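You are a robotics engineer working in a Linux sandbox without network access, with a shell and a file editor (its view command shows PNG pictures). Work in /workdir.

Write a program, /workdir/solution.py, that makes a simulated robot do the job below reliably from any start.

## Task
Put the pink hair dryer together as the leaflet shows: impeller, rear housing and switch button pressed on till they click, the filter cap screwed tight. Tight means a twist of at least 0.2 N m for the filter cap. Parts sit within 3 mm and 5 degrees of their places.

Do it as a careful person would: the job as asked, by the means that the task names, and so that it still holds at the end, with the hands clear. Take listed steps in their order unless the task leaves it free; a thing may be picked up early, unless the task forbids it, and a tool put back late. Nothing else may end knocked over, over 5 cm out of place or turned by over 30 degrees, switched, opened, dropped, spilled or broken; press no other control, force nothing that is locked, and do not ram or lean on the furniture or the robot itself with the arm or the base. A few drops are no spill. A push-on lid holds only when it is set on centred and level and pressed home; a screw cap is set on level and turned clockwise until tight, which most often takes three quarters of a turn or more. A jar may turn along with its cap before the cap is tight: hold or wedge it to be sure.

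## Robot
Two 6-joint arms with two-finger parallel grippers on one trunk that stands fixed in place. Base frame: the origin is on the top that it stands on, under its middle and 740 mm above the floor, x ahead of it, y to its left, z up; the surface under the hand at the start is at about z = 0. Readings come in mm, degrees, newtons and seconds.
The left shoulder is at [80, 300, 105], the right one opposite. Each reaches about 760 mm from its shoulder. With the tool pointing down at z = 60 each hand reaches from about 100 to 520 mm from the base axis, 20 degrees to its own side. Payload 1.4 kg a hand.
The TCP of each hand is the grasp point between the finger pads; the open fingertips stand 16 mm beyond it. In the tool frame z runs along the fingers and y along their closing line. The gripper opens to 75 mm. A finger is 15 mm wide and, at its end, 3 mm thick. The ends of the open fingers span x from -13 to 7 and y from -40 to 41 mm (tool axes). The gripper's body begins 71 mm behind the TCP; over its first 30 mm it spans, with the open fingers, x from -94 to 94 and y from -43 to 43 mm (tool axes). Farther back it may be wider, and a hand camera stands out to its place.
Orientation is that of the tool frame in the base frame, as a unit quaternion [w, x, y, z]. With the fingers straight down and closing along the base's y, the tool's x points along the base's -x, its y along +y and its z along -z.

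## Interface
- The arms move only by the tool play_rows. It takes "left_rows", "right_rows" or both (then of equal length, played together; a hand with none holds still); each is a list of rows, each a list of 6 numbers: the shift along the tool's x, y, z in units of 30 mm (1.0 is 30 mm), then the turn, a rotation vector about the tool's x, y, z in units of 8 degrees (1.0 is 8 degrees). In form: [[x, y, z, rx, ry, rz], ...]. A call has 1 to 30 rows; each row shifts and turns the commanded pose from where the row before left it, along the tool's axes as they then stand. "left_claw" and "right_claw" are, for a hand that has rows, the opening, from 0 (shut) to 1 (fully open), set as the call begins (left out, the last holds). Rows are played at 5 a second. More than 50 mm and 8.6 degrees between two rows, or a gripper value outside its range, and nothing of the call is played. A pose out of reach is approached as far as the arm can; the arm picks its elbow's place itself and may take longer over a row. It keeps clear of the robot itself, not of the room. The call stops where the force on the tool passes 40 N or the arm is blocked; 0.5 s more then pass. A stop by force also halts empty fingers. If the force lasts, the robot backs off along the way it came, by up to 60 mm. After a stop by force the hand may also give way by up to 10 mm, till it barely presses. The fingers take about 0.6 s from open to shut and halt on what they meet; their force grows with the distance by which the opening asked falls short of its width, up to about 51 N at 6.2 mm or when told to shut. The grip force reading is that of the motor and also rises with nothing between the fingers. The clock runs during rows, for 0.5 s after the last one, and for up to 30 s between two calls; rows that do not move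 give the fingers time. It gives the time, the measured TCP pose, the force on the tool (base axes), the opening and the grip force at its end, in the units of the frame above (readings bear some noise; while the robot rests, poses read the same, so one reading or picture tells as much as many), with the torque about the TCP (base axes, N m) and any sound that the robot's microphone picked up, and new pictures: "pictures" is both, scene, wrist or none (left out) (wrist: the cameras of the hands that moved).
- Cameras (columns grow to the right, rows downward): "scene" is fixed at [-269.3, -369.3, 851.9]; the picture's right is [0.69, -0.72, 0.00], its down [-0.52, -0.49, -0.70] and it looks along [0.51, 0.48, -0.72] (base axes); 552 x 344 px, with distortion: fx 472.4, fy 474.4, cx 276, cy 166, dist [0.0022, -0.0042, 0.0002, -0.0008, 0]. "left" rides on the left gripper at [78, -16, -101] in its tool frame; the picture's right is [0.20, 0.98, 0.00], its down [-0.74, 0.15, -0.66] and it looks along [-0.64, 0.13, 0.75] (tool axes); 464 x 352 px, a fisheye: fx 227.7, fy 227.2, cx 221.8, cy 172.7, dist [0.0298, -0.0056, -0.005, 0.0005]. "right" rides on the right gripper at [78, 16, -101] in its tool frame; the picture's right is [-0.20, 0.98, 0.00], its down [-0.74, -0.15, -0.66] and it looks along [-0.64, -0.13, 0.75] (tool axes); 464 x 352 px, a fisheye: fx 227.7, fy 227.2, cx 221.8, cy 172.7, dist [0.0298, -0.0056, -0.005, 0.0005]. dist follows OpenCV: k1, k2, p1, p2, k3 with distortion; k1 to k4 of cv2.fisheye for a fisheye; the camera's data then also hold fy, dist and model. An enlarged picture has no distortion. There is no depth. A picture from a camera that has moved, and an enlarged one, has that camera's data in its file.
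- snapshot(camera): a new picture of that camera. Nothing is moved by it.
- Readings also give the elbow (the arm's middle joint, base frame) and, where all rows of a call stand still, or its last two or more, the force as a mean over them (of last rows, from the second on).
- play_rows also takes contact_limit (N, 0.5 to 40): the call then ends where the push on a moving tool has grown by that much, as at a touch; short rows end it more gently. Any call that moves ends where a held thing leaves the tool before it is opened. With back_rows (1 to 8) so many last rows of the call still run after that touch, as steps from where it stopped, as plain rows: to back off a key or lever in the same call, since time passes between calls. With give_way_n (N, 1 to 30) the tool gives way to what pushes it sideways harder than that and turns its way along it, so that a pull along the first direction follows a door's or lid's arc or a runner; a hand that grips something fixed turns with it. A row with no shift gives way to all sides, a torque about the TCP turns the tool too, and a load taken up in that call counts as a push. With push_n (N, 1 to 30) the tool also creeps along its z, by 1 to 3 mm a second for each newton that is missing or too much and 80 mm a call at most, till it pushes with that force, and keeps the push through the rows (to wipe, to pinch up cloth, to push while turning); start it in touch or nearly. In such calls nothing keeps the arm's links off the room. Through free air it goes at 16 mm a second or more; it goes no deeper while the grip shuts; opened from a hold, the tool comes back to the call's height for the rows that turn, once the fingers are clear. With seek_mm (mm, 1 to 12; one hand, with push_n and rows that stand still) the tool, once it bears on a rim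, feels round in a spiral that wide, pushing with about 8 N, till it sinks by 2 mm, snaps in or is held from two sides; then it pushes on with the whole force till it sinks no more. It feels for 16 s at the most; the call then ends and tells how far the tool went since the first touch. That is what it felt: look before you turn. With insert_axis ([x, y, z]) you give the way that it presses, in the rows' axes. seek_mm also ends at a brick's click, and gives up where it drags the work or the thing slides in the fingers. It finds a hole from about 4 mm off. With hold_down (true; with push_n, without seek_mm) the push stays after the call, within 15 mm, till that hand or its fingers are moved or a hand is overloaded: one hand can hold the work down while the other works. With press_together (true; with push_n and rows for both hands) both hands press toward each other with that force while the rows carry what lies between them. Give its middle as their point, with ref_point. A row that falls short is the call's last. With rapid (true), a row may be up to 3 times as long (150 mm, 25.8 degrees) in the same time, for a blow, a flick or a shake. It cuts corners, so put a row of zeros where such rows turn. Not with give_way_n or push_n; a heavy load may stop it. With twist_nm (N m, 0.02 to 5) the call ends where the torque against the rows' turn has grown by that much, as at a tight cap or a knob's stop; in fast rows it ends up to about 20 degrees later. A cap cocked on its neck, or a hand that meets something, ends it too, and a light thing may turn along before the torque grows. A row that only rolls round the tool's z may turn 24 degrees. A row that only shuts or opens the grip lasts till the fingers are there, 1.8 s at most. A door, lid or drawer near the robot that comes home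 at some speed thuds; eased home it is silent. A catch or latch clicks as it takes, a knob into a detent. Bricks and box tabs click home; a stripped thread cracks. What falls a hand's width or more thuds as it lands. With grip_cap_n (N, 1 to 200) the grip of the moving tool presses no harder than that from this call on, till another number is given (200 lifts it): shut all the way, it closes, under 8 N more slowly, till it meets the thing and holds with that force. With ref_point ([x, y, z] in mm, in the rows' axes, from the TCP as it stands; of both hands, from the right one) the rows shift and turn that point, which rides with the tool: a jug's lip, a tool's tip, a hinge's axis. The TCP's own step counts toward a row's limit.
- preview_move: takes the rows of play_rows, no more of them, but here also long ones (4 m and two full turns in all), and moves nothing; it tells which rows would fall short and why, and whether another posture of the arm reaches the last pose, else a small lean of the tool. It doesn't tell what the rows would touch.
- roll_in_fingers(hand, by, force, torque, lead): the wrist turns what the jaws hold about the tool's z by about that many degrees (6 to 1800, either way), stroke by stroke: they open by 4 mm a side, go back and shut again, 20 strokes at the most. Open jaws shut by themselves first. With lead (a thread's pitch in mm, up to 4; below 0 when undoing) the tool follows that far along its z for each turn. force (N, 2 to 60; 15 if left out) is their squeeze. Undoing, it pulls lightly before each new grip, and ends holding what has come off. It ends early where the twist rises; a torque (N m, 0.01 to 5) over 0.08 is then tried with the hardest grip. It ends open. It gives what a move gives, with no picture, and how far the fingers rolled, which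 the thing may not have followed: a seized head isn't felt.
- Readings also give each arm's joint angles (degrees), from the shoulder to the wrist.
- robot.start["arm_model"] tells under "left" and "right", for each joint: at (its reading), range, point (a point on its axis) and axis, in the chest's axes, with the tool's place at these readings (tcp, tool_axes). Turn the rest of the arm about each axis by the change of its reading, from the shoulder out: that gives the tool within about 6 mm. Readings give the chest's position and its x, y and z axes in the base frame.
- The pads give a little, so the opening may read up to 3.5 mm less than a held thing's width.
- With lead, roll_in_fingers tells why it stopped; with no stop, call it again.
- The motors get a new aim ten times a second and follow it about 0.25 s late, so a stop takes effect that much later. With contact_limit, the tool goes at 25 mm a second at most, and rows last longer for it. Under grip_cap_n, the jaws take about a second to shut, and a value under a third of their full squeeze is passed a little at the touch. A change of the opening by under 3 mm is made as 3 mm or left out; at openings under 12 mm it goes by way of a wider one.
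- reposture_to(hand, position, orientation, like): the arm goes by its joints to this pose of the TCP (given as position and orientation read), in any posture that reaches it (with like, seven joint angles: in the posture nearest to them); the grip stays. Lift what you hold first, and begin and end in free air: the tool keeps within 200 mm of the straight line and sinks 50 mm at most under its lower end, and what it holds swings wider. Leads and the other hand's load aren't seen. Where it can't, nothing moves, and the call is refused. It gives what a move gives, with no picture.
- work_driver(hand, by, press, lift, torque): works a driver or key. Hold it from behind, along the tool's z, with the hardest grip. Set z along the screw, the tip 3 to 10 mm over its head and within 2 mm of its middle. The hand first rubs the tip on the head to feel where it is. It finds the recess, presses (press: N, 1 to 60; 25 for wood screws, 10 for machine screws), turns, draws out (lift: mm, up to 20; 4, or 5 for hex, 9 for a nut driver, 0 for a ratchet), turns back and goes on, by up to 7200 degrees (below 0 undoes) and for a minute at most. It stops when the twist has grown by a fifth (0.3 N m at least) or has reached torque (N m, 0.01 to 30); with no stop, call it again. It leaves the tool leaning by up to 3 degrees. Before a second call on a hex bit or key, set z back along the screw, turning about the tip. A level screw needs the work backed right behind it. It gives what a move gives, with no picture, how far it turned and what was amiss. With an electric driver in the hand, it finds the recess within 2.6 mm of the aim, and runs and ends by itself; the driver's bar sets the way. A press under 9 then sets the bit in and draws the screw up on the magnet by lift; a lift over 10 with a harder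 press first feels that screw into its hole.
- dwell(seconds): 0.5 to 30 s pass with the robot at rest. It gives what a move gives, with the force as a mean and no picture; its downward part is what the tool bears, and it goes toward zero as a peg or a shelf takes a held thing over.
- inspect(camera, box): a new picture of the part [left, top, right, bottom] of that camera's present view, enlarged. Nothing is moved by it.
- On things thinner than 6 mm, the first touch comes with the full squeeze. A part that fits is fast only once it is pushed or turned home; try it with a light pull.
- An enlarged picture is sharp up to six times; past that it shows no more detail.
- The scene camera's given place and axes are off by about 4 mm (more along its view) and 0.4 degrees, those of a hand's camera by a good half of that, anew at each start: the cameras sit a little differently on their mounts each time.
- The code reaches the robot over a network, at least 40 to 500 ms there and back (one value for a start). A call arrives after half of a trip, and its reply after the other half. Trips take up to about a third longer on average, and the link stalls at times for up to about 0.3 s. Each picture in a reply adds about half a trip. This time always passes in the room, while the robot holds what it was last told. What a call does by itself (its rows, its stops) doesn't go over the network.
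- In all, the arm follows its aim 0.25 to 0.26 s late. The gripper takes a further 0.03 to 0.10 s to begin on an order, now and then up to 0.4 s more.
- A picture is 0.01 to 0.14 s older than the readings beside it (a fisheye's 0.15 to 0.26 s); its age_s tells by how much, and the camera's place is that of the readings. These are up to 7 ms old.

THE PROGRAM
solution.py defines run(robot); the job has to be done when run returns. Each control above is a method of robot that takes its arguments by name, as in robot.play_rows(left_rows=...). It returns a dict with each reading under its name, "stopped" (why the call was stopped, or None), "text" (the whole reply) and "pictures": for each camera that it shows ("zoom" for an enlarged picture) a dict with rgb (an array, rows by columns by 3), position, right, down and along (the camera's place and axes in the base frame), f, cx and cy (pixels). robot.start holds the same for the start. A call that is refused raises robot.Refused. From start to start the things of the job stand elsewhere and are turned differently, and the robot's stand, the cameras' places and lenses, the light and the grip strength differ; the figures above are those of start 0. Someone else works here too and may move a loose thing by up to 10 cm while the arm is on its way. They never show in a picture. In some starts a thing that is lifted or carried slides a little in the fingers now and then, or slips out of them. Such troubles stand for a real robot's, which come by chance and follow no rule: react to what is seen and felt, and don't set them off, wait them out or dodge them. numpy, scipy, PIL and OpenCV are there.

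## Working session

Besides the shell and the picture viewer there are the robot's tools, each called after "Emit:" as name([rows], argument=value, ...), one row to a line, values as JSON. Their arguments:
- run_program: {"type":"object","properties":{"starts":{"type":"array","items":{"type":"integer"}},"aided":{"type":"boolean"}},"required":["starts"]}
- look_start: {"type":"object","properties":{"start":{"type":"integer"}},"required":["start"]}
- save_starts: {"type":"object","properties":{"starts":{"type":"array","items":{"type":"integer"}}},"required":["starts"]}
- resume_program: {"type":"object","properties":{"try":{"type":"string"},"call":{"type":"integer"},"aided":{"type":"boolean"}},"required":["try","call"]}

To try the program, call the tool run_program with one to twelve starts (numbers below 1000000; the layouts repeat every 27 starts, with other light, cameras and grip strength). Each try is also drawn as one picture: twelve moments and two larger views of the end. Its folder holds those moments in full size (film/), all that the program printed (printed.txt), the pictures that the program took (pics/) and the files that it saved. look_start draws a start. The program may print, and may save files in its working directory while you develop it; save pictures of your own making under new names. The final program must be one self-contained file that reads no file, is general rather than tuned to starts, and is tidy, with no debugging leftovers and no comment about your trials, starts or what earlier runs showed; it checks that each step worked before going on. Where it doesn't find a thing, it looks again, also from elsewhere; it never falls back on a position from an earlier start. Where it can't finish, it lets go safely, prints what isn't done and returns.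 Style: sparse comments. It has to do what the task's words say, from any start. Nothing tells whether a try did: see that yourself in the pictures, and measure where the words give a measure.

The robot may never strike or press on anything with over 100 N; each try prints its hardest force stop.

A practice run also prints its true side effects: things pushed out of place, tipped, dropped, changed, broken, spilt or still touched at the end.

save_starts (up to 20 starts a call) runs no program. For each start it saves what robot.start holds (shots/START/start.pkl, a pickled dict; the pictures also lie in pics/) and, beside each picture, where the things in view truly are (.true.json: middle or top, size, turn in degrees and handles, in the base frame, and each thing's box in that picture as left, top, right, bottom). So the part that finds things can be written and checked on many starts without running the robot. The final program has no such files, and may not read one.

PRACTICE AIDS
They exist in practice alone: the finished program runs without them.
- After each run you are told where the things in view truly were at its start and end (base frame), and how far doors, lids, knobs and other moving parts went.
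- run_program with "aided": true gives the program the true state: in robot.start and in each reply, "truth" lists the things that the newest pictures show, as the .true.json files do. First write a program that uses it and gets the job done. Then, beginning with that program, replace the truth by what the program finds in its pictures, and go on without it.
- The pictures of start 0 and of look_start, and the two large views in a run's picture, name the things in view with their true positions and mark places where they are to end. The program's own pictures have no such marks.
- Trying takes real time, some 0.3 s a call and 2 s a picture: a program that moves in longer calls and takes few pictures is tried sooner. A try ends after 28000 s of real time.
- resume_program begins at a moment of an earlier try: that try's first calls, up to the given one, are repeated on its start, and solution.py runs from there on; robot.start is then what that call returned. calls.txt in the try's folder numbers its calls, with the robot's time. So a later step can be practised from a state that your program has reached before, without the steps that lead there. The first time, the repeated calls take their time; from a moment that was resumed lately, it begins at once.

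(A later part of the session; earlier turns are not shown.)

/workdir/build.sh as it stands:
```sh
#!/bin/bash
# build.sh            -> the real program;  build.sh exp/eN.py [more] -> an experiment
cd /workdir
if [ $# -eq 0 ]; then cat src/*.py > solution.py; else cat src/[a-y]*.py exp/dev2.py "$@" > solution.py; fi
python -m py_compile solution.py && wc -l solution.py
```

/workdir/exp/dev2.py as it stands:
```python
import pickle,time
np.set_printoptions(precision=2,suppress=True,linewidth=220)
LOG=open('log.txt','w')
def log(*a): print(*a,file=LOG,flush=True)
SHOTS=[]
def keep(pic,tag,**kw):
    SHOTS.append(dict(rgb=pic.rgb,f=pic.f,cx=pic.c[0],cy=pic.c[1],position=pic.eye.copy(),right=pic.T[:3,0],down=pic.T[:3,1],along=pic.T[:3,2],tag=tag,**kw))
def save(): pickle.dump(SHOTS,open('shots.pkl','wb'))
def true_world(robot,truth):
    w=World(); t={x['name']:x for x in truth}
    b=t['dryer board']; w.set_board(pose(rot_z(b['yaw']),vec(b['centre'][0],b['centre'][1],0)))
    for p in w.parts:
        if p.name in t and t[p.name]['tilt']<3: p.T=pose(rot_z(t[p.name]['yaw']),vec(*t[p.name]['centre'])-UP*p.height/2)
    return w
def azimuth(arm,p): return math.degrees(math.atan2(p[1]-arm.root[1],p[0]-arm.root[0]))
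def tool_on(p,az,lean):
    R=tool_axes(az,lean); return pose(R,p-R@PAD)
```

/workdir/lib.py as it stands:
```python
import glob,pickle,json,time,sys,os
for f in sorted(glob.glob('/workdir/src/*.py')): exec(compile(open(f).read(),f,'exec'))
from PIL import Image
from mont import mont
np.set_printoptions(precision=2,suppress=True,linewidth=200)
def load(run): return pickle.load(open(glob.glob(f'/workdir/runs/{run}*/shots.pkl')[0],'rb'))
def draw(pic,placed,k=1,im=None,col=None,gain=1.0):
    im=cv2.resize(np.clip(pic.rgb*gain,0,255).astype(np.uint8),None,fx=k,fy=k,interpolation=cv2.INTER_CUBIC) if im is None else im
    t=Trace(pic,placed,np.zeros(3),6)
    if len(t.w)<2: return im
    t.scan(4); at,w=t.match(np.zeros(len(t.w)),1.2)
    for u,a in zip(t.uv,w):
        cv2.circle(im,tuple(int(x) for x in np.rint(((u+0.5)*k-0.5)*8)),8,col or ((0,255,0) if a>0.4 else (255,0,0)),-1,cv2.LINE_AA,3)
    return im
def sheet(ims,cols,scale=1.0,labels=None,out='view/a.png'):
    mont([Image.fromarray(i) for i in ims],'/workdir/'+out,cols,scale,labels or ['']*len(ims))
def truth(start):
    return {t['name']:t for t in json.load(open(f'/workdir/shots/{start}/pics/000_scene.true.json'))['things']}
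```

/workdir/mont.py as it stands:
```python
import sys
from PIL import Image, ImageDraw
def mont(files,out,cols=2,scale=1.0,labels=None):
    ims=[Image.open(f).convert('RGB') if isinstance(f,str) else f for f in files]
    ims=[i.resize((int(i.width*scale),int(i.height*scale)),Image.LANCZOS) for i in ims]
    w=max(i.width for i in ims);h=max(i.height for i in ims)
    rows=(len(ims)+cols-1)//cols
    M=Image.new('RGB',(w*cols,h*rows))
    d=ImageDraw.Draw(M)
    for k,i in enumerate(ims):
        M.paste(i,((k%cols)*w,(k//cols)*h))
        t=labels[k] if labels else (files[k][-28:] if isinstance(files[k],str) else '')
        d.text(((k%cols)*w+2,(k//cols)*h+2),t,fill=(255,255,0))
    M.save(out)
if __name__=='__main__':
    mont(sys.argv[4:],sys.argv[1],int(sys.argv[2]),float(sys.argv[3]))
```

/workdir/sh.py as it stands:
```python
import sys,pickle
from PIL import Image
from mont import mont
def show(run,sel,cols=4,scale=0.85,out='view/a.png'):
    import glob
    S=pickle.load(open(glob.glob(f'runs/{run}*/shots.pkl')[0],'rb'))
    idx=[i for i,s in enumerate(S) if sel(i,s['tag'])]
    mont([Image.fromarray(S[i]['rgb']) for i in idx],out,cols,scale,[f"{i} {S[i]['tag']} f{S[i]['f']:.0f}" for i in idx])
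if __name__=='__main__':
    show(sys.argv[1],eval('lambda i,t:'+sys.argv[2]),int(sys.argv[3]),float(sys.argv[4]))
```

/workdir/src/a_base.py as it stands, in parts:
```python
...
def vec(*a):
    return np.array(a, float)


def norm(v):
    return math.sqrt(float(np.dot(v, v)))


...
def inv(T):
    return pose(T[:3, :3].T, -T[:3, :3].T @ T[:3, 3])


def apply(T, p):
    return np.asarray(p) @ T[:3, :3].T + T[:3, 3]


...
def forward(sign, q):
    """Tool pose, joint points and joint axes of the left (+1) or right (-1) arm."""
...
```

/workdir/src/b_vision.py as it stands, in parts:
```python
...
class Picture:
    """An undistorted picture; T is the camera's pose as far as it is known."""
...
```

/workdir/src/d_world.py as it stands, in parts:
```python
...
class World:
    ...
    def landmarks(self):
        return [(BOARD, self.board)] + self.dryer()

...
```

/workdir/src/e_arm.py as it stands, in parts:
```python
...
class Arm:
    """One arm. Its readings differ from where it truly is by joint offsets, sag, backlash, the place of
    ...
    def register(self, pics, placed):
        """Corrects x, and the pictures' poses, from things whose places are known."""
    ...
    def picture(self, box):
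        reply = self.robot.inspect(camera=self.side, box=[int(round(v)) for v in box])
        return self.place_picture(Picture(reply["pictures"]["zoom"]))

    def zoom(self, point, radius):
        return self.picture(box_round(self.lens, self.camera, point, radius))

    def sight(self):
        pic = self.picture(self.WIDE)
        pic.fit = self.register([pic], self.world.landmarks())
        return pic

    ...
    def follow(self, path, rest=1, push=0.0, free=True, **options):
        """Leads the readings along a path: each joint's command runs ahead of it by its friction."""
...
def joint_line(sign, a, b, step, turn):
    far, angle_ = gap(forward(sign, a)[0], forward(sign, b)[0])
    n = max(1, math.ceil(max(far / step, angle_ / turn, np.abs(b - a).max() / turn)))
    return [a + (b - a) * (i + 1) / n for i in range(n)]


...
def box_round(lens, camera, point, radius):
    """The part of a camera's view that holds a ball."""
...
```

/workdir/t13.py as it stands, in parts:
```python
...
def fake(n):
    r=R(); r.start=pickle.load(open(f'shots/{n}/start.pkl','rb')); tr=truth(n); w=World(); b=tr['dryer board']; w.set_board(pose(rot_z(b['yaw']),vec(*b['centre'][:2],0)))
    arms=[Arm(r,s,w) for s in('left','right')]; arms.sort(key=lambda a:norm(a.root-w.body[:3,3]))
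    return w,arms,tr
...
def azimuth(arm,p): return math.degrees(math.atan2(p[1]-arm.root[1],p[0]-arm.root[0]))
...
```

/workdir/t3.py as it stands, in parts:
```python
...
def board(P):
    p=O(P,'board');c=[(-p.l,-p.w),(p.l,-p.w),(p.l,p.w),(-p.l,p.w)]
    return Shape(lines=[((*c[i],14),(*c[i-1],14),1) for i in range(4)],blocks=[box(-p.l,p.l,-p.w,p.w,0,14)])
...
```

View /workdir/view/a.png

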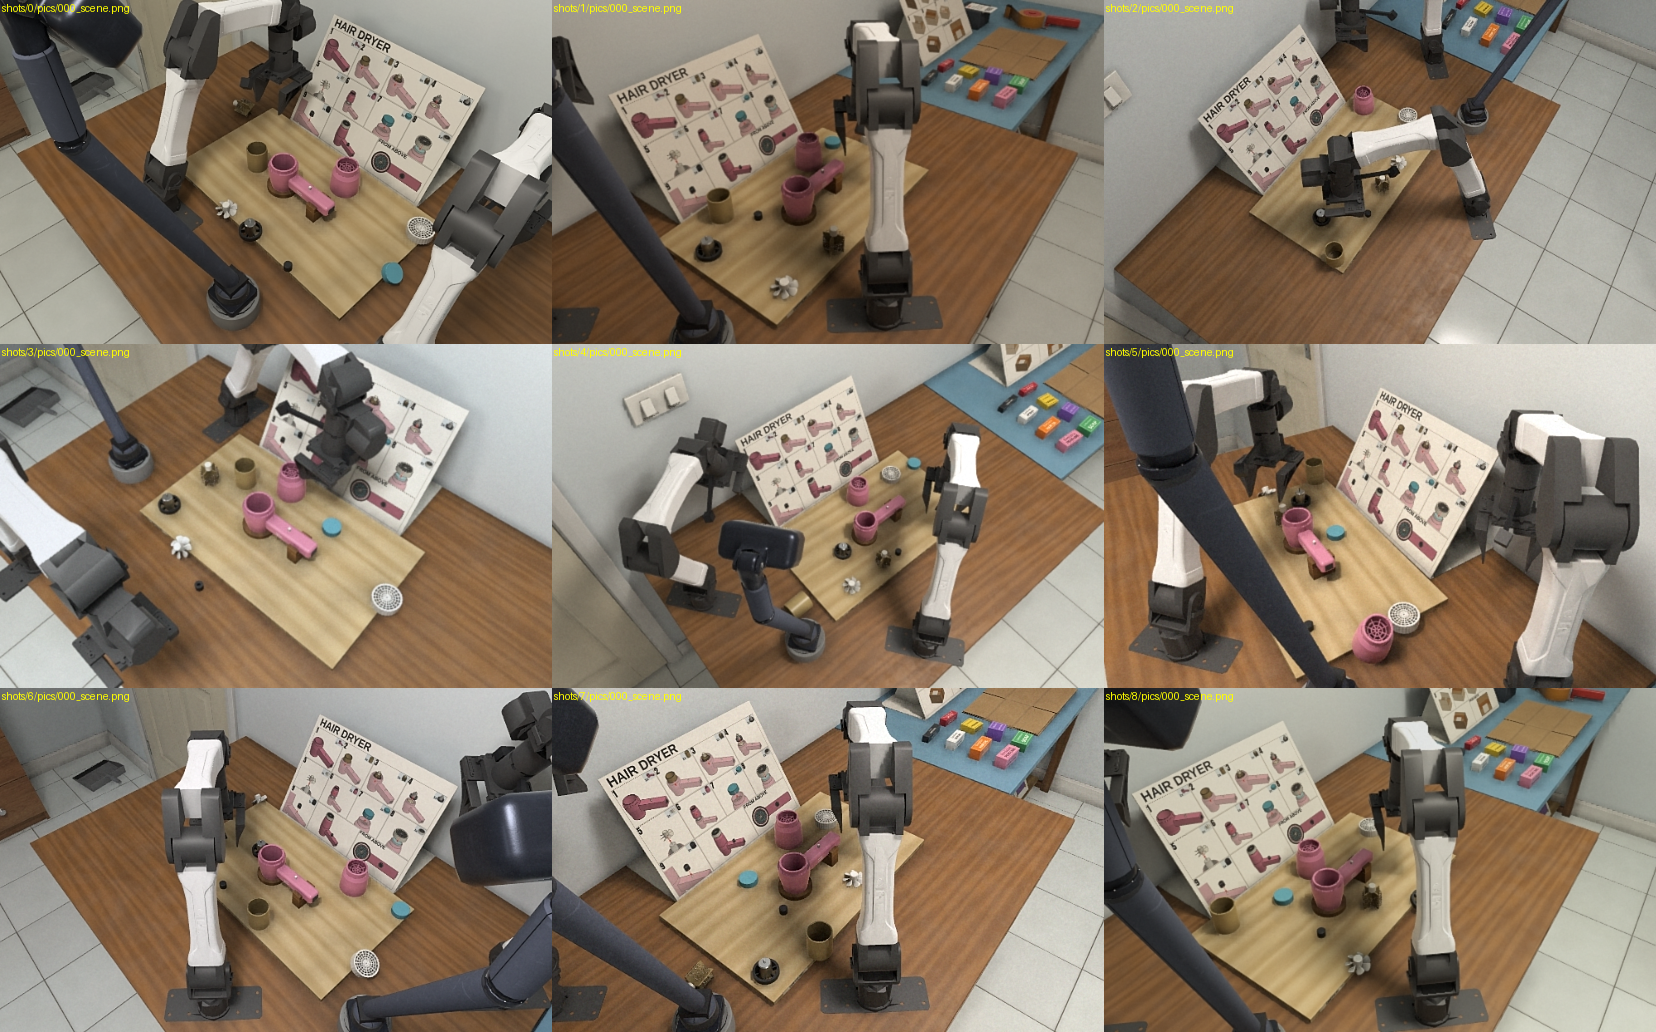

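View /workdir/view/b.png

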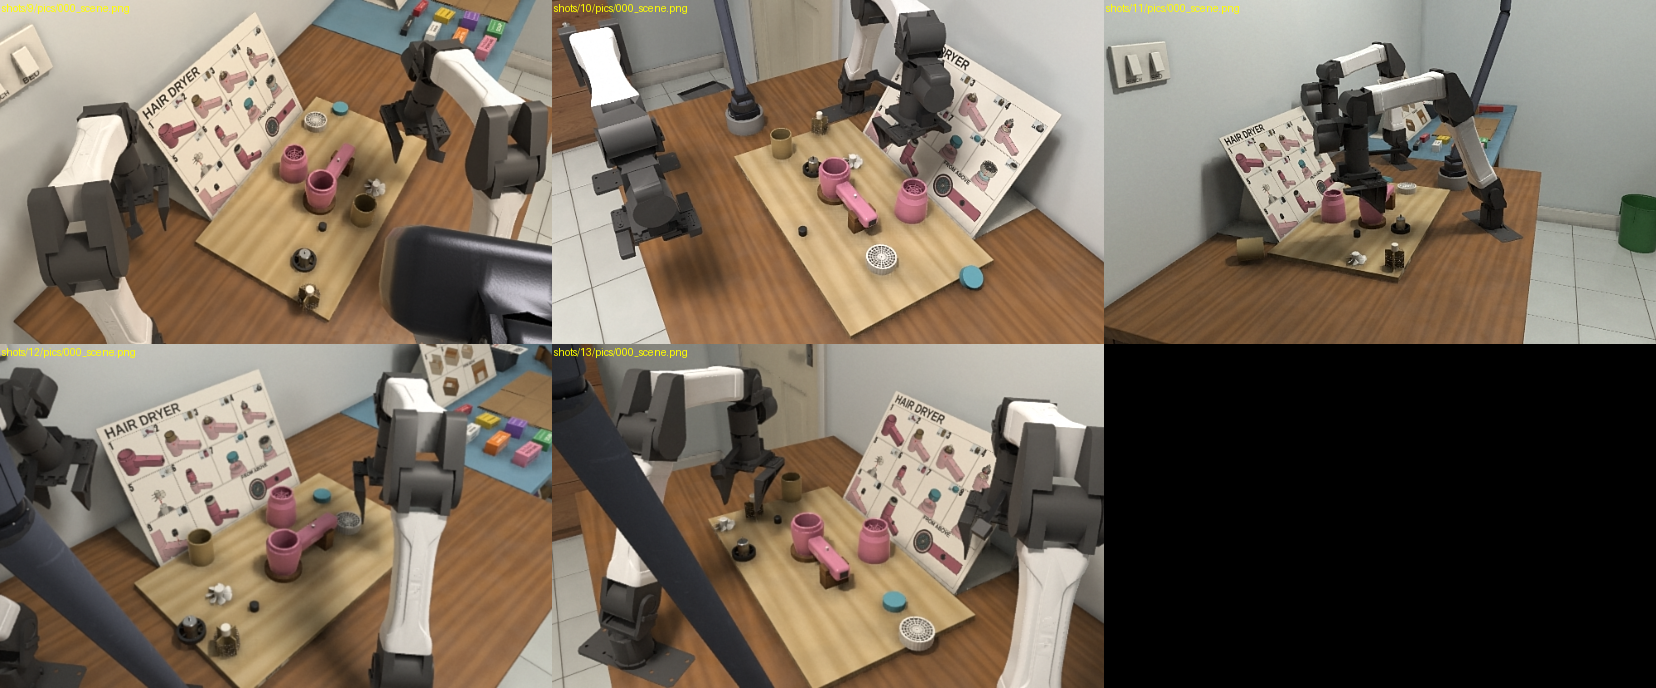

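```bash
cd /workdir && cat > t15.py <<'E'
from t13 import *
w,arms,tr=fake(12)
a=arms[0]
for q in [(0,-30,85,65,90,0),(0,-15,70,80,90,0),(0,-30,70,85,90,0),(0,-10,60,85,90,0),(0,0,50,85,90,0),(0,-45,85,80,90,0)]:
    T=forward(a.sign,vec(*q))[0]; C=T@a.mount
    print(q,'tcp',T[:3,3],'z',T[:3,2],'cam',C[:3,3],'along',C[:3,2])
S=load('009')
print([(s['tag'],s['rgb'].shape,round(s['f']),round(s['cx']),round(s['cy'])) for s in S[:4]])
S=load('013')
print([(s['tag'],s['rgb'].shape,round(s['f']),round(s['cx']),round(s['cy'])) for s in S])
for n in range(14):
    st=pickle.load(open(f'shots/{n}/start.pkl','rb'))
    print(n,[(k,p['rgb'].shape[:2],round(p['f']),p.get('model')) for k,p in st['pictures'].items()],np.array(st['pictures']['scene']['position']).round(),st['left_position'],st['right_position'])
print(st.keys(), st['pictures']['scene'].keys())
E
python t15.py
```

```text
(0, -30, 85, 65, 90, 0) tcp [ 300.38 -300.    365.05] z [ 0.87  0.   -0.5 ] cam [ 173.67 -283.2   347.44] along [ 0.97 -0.13  0.18]
(0, -15, 70, 80, 90, 0) tcp [ 316.75 -300.    348.65] z [ 0.71  0.   -0.71] cam [ 189.8  -283.2   364.44] along [ 0.99 -0.13 -0.08]
(0, -30, 70, 85, 90, 0) tcp [ 231.13 -300.    386.01] z [ 0.82  0.   -0.57] cam [ 103.36 -283.2   379.51] along [ 0.99 -0.13  0.09]
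(0, -10, 60, 85, 90, 0) tcp [ 322.08 -300.    367.4 ] z [ 0.71  0.   -0.71] cam [ 195.12 -283.2   383.19] along [ 0.99 -0.13 -0.08]
(0, 0, 50, 85, 90, 0) tcp [ 367.92 -300.    371.42] z [ 0.71  0.   -0.71] cam [ 240.96 -283.2   387.2 ] along [ 0.99 -0.13 -0.08]
(0, -45, 85, 80, 90, 0) tcp [ 190.95 -300.    359.67] z [ 0.87  0.   -0.5 ] cam [  64.24 -283.2   342.06] along [ 0.97 -0.13  0.18]
[('loose mica liner', (464, 464, 3), 660, 270, 641), ('loose mica liner', (464, 464, 3), 601, 248, 454), ('held mica liner', (464, 464, 3), 641, 233, 390), ('hover', (464, 464, 3), 468, 255, 445)]
[('pre', (464, 464, 3), 132, 180, 284), ('pre zoom', (464, 464, 3), 598, 241, 434), ('near zoom', (464, 464, 3), 492, 230, 367), ('turner', (464, 464, 3), 526, 273, 488), ('turner', (464, 464, 3), 526, 252, 373), ('turner', (464, 464, 3), 524, 251, 365), ('scene', (347, 552, 3), 822, 251, 184)]
0 [('scene', (344, 552), 472, 'radial'), ('right', (352, 464), 228, 'fisheye'), ('left', (352, 464), 228, 'fisheye')] [-269. -369.  852.] [397.6, 292.9, 113.4] [397.0, -293.9, 121.4]
1 [('scene', (344, 552), 466, 'radial'), ('right', (352, 464), 228, 'fisheye'), ('left', (352, 464), 228, 'fisheye')] [-442. -186.  692.] [303.8, 246.3, 298.9] [397.8, -293.8, 122.4]
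2 [('scene', (344, 552), 472, 'radial'), ('right', (352, 464), 228, 'fisheye'), ('left', (352, 464), 228, 'fisheye')] [ 429.  873. 1225.] [397.2, 292.9, 116.3] [305.7, -294.5, 123.6]
3 [('scene', (344, 552), 472, 'radial'), ('right', (352, 464), 228, 'fisheye'), ('left', (352, 464), 228, 'fisheye')] [ 799. -348.  882.] [387.7, 219.7, 122.2] [397.0, -293.5, 122.3]
4 [('scene', (344, 552), 472, 'radial'), ('right', (352, 464), 228, 'fisheye'), ('left', (352, 464), 228, 'fisheye')] [-411. -153. 1184.] [309.1, 293.8, 177.6] [398.1, -292.9, 123.1]
5 [('scene', (344, 552), 431, 'radial'), ('right', (352, 464), 228, 'fisheye'), ('left', (352, 464), 228, 'fisheye')] [-333. -165.  664.] [397.7, 293.8, 117.6] [298.1, -241.5, 125.6]
6 [('scene', (344, 552), 416, 'radial'), ('right', (352, 464), 228, 'fisheye'), ('left', (352, 464), 228, 'fisheye')] [-294.  180.  853.] [398.0, 293.0, 131.6] [302.0, -243.1, 293.0]
7 [('scene', (344, 552), 472, 'radial'), ('right', (352, 464), 228, 'fisheye'), ('left', (352, 464), 228, 'fisheye')] [-390. -208.  798.] [303.6, 246.5, 298.3] [396.3, -293.4, 125.7]
8 [('scene', (344, 552), 472, 'radial'), ('right', (352, 464), 228, 'fisheye'), ('left', (352, 464), 228, 'fisheye')] [-410. -144.  759.] [302.4, 242.9, 291.8] [396.7, -293.7, 121.7]
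9 [('scene', (344, 552), 450, 'radial'), ('right', (352, 464), 228, 'fisheye'), ('left', (352, 464), 228, 'fisheye')] [-200.  101.  872.] [305.6, 293.0, 117.6] [397.9, -292.8, 123.2]
10 [('scene', (344, 552), 472, 'radial'), ('right', (352, 464), 228, 'fisheye'), ('left', (352, 464), 228, 'fisheye')] [1035. -289.  760.] [387.4, 220.2, 144.3] [397.1, -294.0, 121.7]
11 [('scene', (344, 552), 472, 'radial'), ('right', (352, 464), 228, 'fisheye'), ('left', (352, 464), 228, 'fisheye')] [ 807. 1272.  568.] [397.8, 292.3, 123.2] [297.7, -241.4, 126.6]
12 [('scene', (344, 552), 472, 'radial'), ('right', (352, 464), 228, 'fisheye'), ('left', (352, 464), 228, 'fisheye')] [-329. -162.  698.] [309.0, 294.1, 180.4] [398.5, -292.9, 120.9]
13 [('scene', (344, 552), 472, 'radial'), ('right', (352, 464), 228, 'fisheye'), ('left', (352, 464), 228, 'fisheye')] [-317. -216.  624.] [398.3, 292.3, 115.8] [387.7, -219.4, 123.9]
dict_keys(['stopped', 'text', 'time_s', 'left_position', 'left_orientation', 'left_force', 'left_wrist_torque', 'left_width', 'left_finger_force', 'left_joint angles', 'left_elbow', 'right_position', 'right_orientation', 'right_force', 'right_wrist_torque', 'right_width', 'right_finger_force', 'right_joint angles', 'right_elbow', 'chest position', 'chest axes', 'pictures', 'arm_model']) dict_keys(['position', 'right', 'down', 'along', 'f', 'cx', 'cy', 'fy', 'dist', 'model', 'age_s', 'rgb'])
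```

```bash
cd /workdir && cat > exp/e10.py <<'E'
def run(robot):
    try: survey(robot)
    finally: save()
def survey(robot):
    w=true_world(robot,robot.start['truth'])
    arms=[Arm(robot,x,w) for x in('left','right')]
    lens=robot.start['pictures']['scene']; cam=Picture(lens).read
    def scene(box): return Picture(robot.inspect(camera='scene',box=[int(round(v)) for v in box])['pictures']['zoom'])
    qs=lambda:[a.q.copy() for a in arms]
    keep(scene([0,0,552,344]),'scene0',qs=qs())
    for a in arms: a.follow(joint_line(a.sign,a.q,vec(a.q[0],-15,70,80,90,0),28,6.5))
    keep(scene([0,0,552,344]),'scene1',qs=qs())
    tr={}
    for c in('left','right','scene'):
        for t in robot.snapshot(camera=c)['truth']: tr[t['name']]=t
    for a in arms:
        pic=a.picture(a.WIDE); keep(pic,'raw '+a.side,qs=qs())
    c=w.board[:3,3]
    for a in arms:
        q=a.q.copy(); q[0]=-a.sign*np.clip(azimuth(a,c),-32,32); a.follow(joint_line(a.sign,a.q,q,28,6.5))
    for a in arms:
        pic=a.sight(); keep(pic,'wide '+a.side,qs=qs(),score=pic.fit and pic.fit.score)
        for x in(-170,0,170):
            pic=a.zoom(apply(w.board,vec(x,0,20)),190); f=a.register([pic],w.landmarks()); keep(pic,'tile %s'%a.side,qs=qs(),score=f and f.score)
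    for x in(-170,170):
        keep(scene(box_round(lens,cam,apply(w.board,vec(x,0,20)),230)),'tile scene',qs=qs())
    for c in('left','right','scene'):
        for t in robot.snapshot(camera=c)['truth']: tr[t['name']]=t
    for p in w.parts:
        if p.name not in tr: continue
        m=vec(*tr[p.name]['centre']); r=math.hypot(p.radius,p.height/2)+22
        for a in arms:
            X=apply(inv(a.camera),m)
            if X[2]>0.35*norm(X): keep(a.zoom(m,r),'part %s %s'%(a.side,p.name),qs=qs(),truth=tr[p.name])
        keep(scene(box_round(lens,cam,m,r)),'part scene '+p.name,qs=qs(),truth=tr[p.name])
    SHOTS[0]['truth']=tr
E
./build.sh exp/e10.py
```

```text
1010 solution.py
```

Emit:
run_program(starts=[0,3,11], aided=true)

```text
start 0: the program ran to its end; ended at 15 s after 41 calls; force stops 0; side effects: none; picture: runs/014_start0/film.png
truly, at the start (base frame, mm): mica liner middle [291.0, 229.0, 44.0], turned -167.0 degrees; heater core middle [419.0, 418.0, 22.0], turned 8.0 degrees; dryer motor middle [138.0, 96.0, 37.0], turned 136.0 degrees; lint filter middle [262.0, -185.0, 18.0], turned -46.0 degrees; dryer impeller middle [144.0, 180.0, 25.0], turned 166.0 degrees; rear housing middle [382.0, 30.0, 52.0], turned 85.0 degrees; filter cap middle [389.0, -171.0, 24.0], turned 158.0 degrees; switch button middle [128.0, -23.0, 22.0], turned 6.0 degrees; dryer body middle [281.0, 79.0, 55.0], turned -94.0 degrees; dryer board middle [297.0, 96.0, 30.0], turned -94.0 degrees; dryer leaflet middle [561.0, 79.0, 133.0], turned -94.0 degrees
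truly, at the end (base frame, mm): mica liner middle [291.0, 229.0, 44.0], turned -167.0 degrees; heater core middle [419.0, 418.0, 22.0], turned 8.0 degrees; dryer motor middle [138.0, 96.0, 37.0], turned 136.0 degrees; lint filter middle [262.0, -185.0, 18.0], turned -46.0 degrees; dryer impeller middle [144.0, 180.0, 25.0], turned 166.0 degrees; rear housing middle [382.0, 30.0, 52.0], turned 85.0 degrees; filter cap middle [389.0, -171.0, 24.0], turned 158.0 degrees; switch button middle [128.0, -23.0, 22.0], turned 6.0 degrees; dryer body middle [281.0, 79.0, 55.0], turned -94.0 degrees; dryer board middle [297.0, 96.0, 30.0], turned -94.0 degrees; dryer leaflet middle [561.0, 79.0, 133.0], turned -94.0 degrees

start 3: the program ran to its end; ended at 22 s after 44 calls; force stops 0; side effects: none; picture: runs/014_start3/film.png
truly, at the start (base frame, mm): mica liner middle [246.0, 149.0, 44.0], turned 84.0 degrees; heater core middle [179.0, 95.0, 43.0], turned 103.0 degrees; dryer motor middle [168.0, -21.0, 37.0], turned 27.0 degrees; lint filter middle [482.0, 178.0, 22.0], turned 87.0 degrees; dryer impeller middle [272.0, -81.0, 21.0], turned -23.0 degrees; rear housing middle [345.0, 199.0, 52.0], turned 71.0 degrees; filter cap middle [670.0, 113.0, 24.0], turned 30.0 degrees; switch button middle [367.0, -111.0, 8.0], turned 33.0 degrees; dryer leaflet middle [390.0, 360.0, 133.0], turned 1.0 degrees; dryer body middle [414.0, 81.0, 55.0], turned 1.0 degrees; dryer board middle [396.0, 96.0, 30.0], turned 1.0 degrees
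truly, at the end (base frame, mm): mica liner middle [246.0, 149.0, 44.0], turned 84.0 degrees; heater core middle [179.0, 95.0, 43.0], turned 103.0 degrees; dryer motor middle [168.0, -21.0, 37.0], turned 27.0 degrees; lint filter middle [482.0, 178.0, 22.0], turned 87.0 degrees; dryer impeller middle [272.0, -81.0, 21.0], turned -23.0 degrees; rear housing middle [345.0, 199.0, 52.0], turned 71.0 degrees; filter cap middle [670.0, 113.0, 24.0], turned 30.0 degrees; switch button middle [367.0, -111.0, 8.0], turned 33.0 degrees; dryer body middle [414.0, 81.0, 55.0], turned 1.0 degrees; dryer leaflet middle [390.0, 360.0, 133.0], turned 1.0 degrees; dryer board middle [396.0, 96.0, 30.0], turned 1.0 degrees

start 11: the program ran to its end; ended at 23 s after 44 calls; force stops 0; side effects: none; picture: runs/014_start11/film.png
truly, at the start (base frame, mm): mica liner middle [696.0, 226.0, 26.0], turned -99.0 degrees; heater core middle [407.0, 418.0, 43.0], turned -125.0 degrees; dryer motor middle [316.0, 258.0, 37.0], turned 21.0 degrees; lint filter middle [198.0, -100.0, 17.0], turned 101.0 degrees; dryer impeller middle [481.0, 361.0, 25.0], turned 108.0 degrees; rear housing middle [455.0, 116.0, 52.0], turned -128.0 degrees; filter cap middle [179.0, 16.0, 24.0], turned 168.0 degrees; switch button middle [433.0, 244.0, 22.0], turned 130.0 degrees; dryer body middle [329.0, 145.0, 55.0], turned -133.0 degrees; dryer board middle [352.0, 148.0, 30.0], turned -133.0 degrees; dryer leaflet middle [549.0, -35.0, 133.0], turned -132.0 degrees
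truly, at the end (base frame, mm): mica liner middle [696.0, 226.0, 26.0], turned -99.0 degrees; heater core middle [407.0, 418.0, 43.0], turned -125.0 degrees; dryer motor middle [316.0, 258.0, 37.0], turned 21.0 degrees; lint filter middle [198.0, -100.0, 17.0], turned 101.0 degrees; dryer impeller middle [481.0, 361.0, 25.0], turned 108.0 degrees; rear housing middle [455.0, 116.0, 52.0], turned -128.0 degrees; filter cap middle [179.0, 16.0, 24.0], turned 168.0 degrees; switch button middle [433.0, 244.0, 22.0], turned 130.0 degrees; dryer body middle [329.0, 145.0, 55.0], turned -133.0 degrees; dryer board middle [352.0, 148.0, 30.0], turned -133.0 degrees; dryer leaflet middle [549.0, -35.0, 133.0], turned -132.0 degrees
```

```bash
cd /workdir && python sh.py 014_start0 "not t.startswith('part')" 5 0.72 && cp view/a.png view/b.png && python sh.py 014_start11 "t.startswith('part')" 8 0.44
```

```text
(no output)
```

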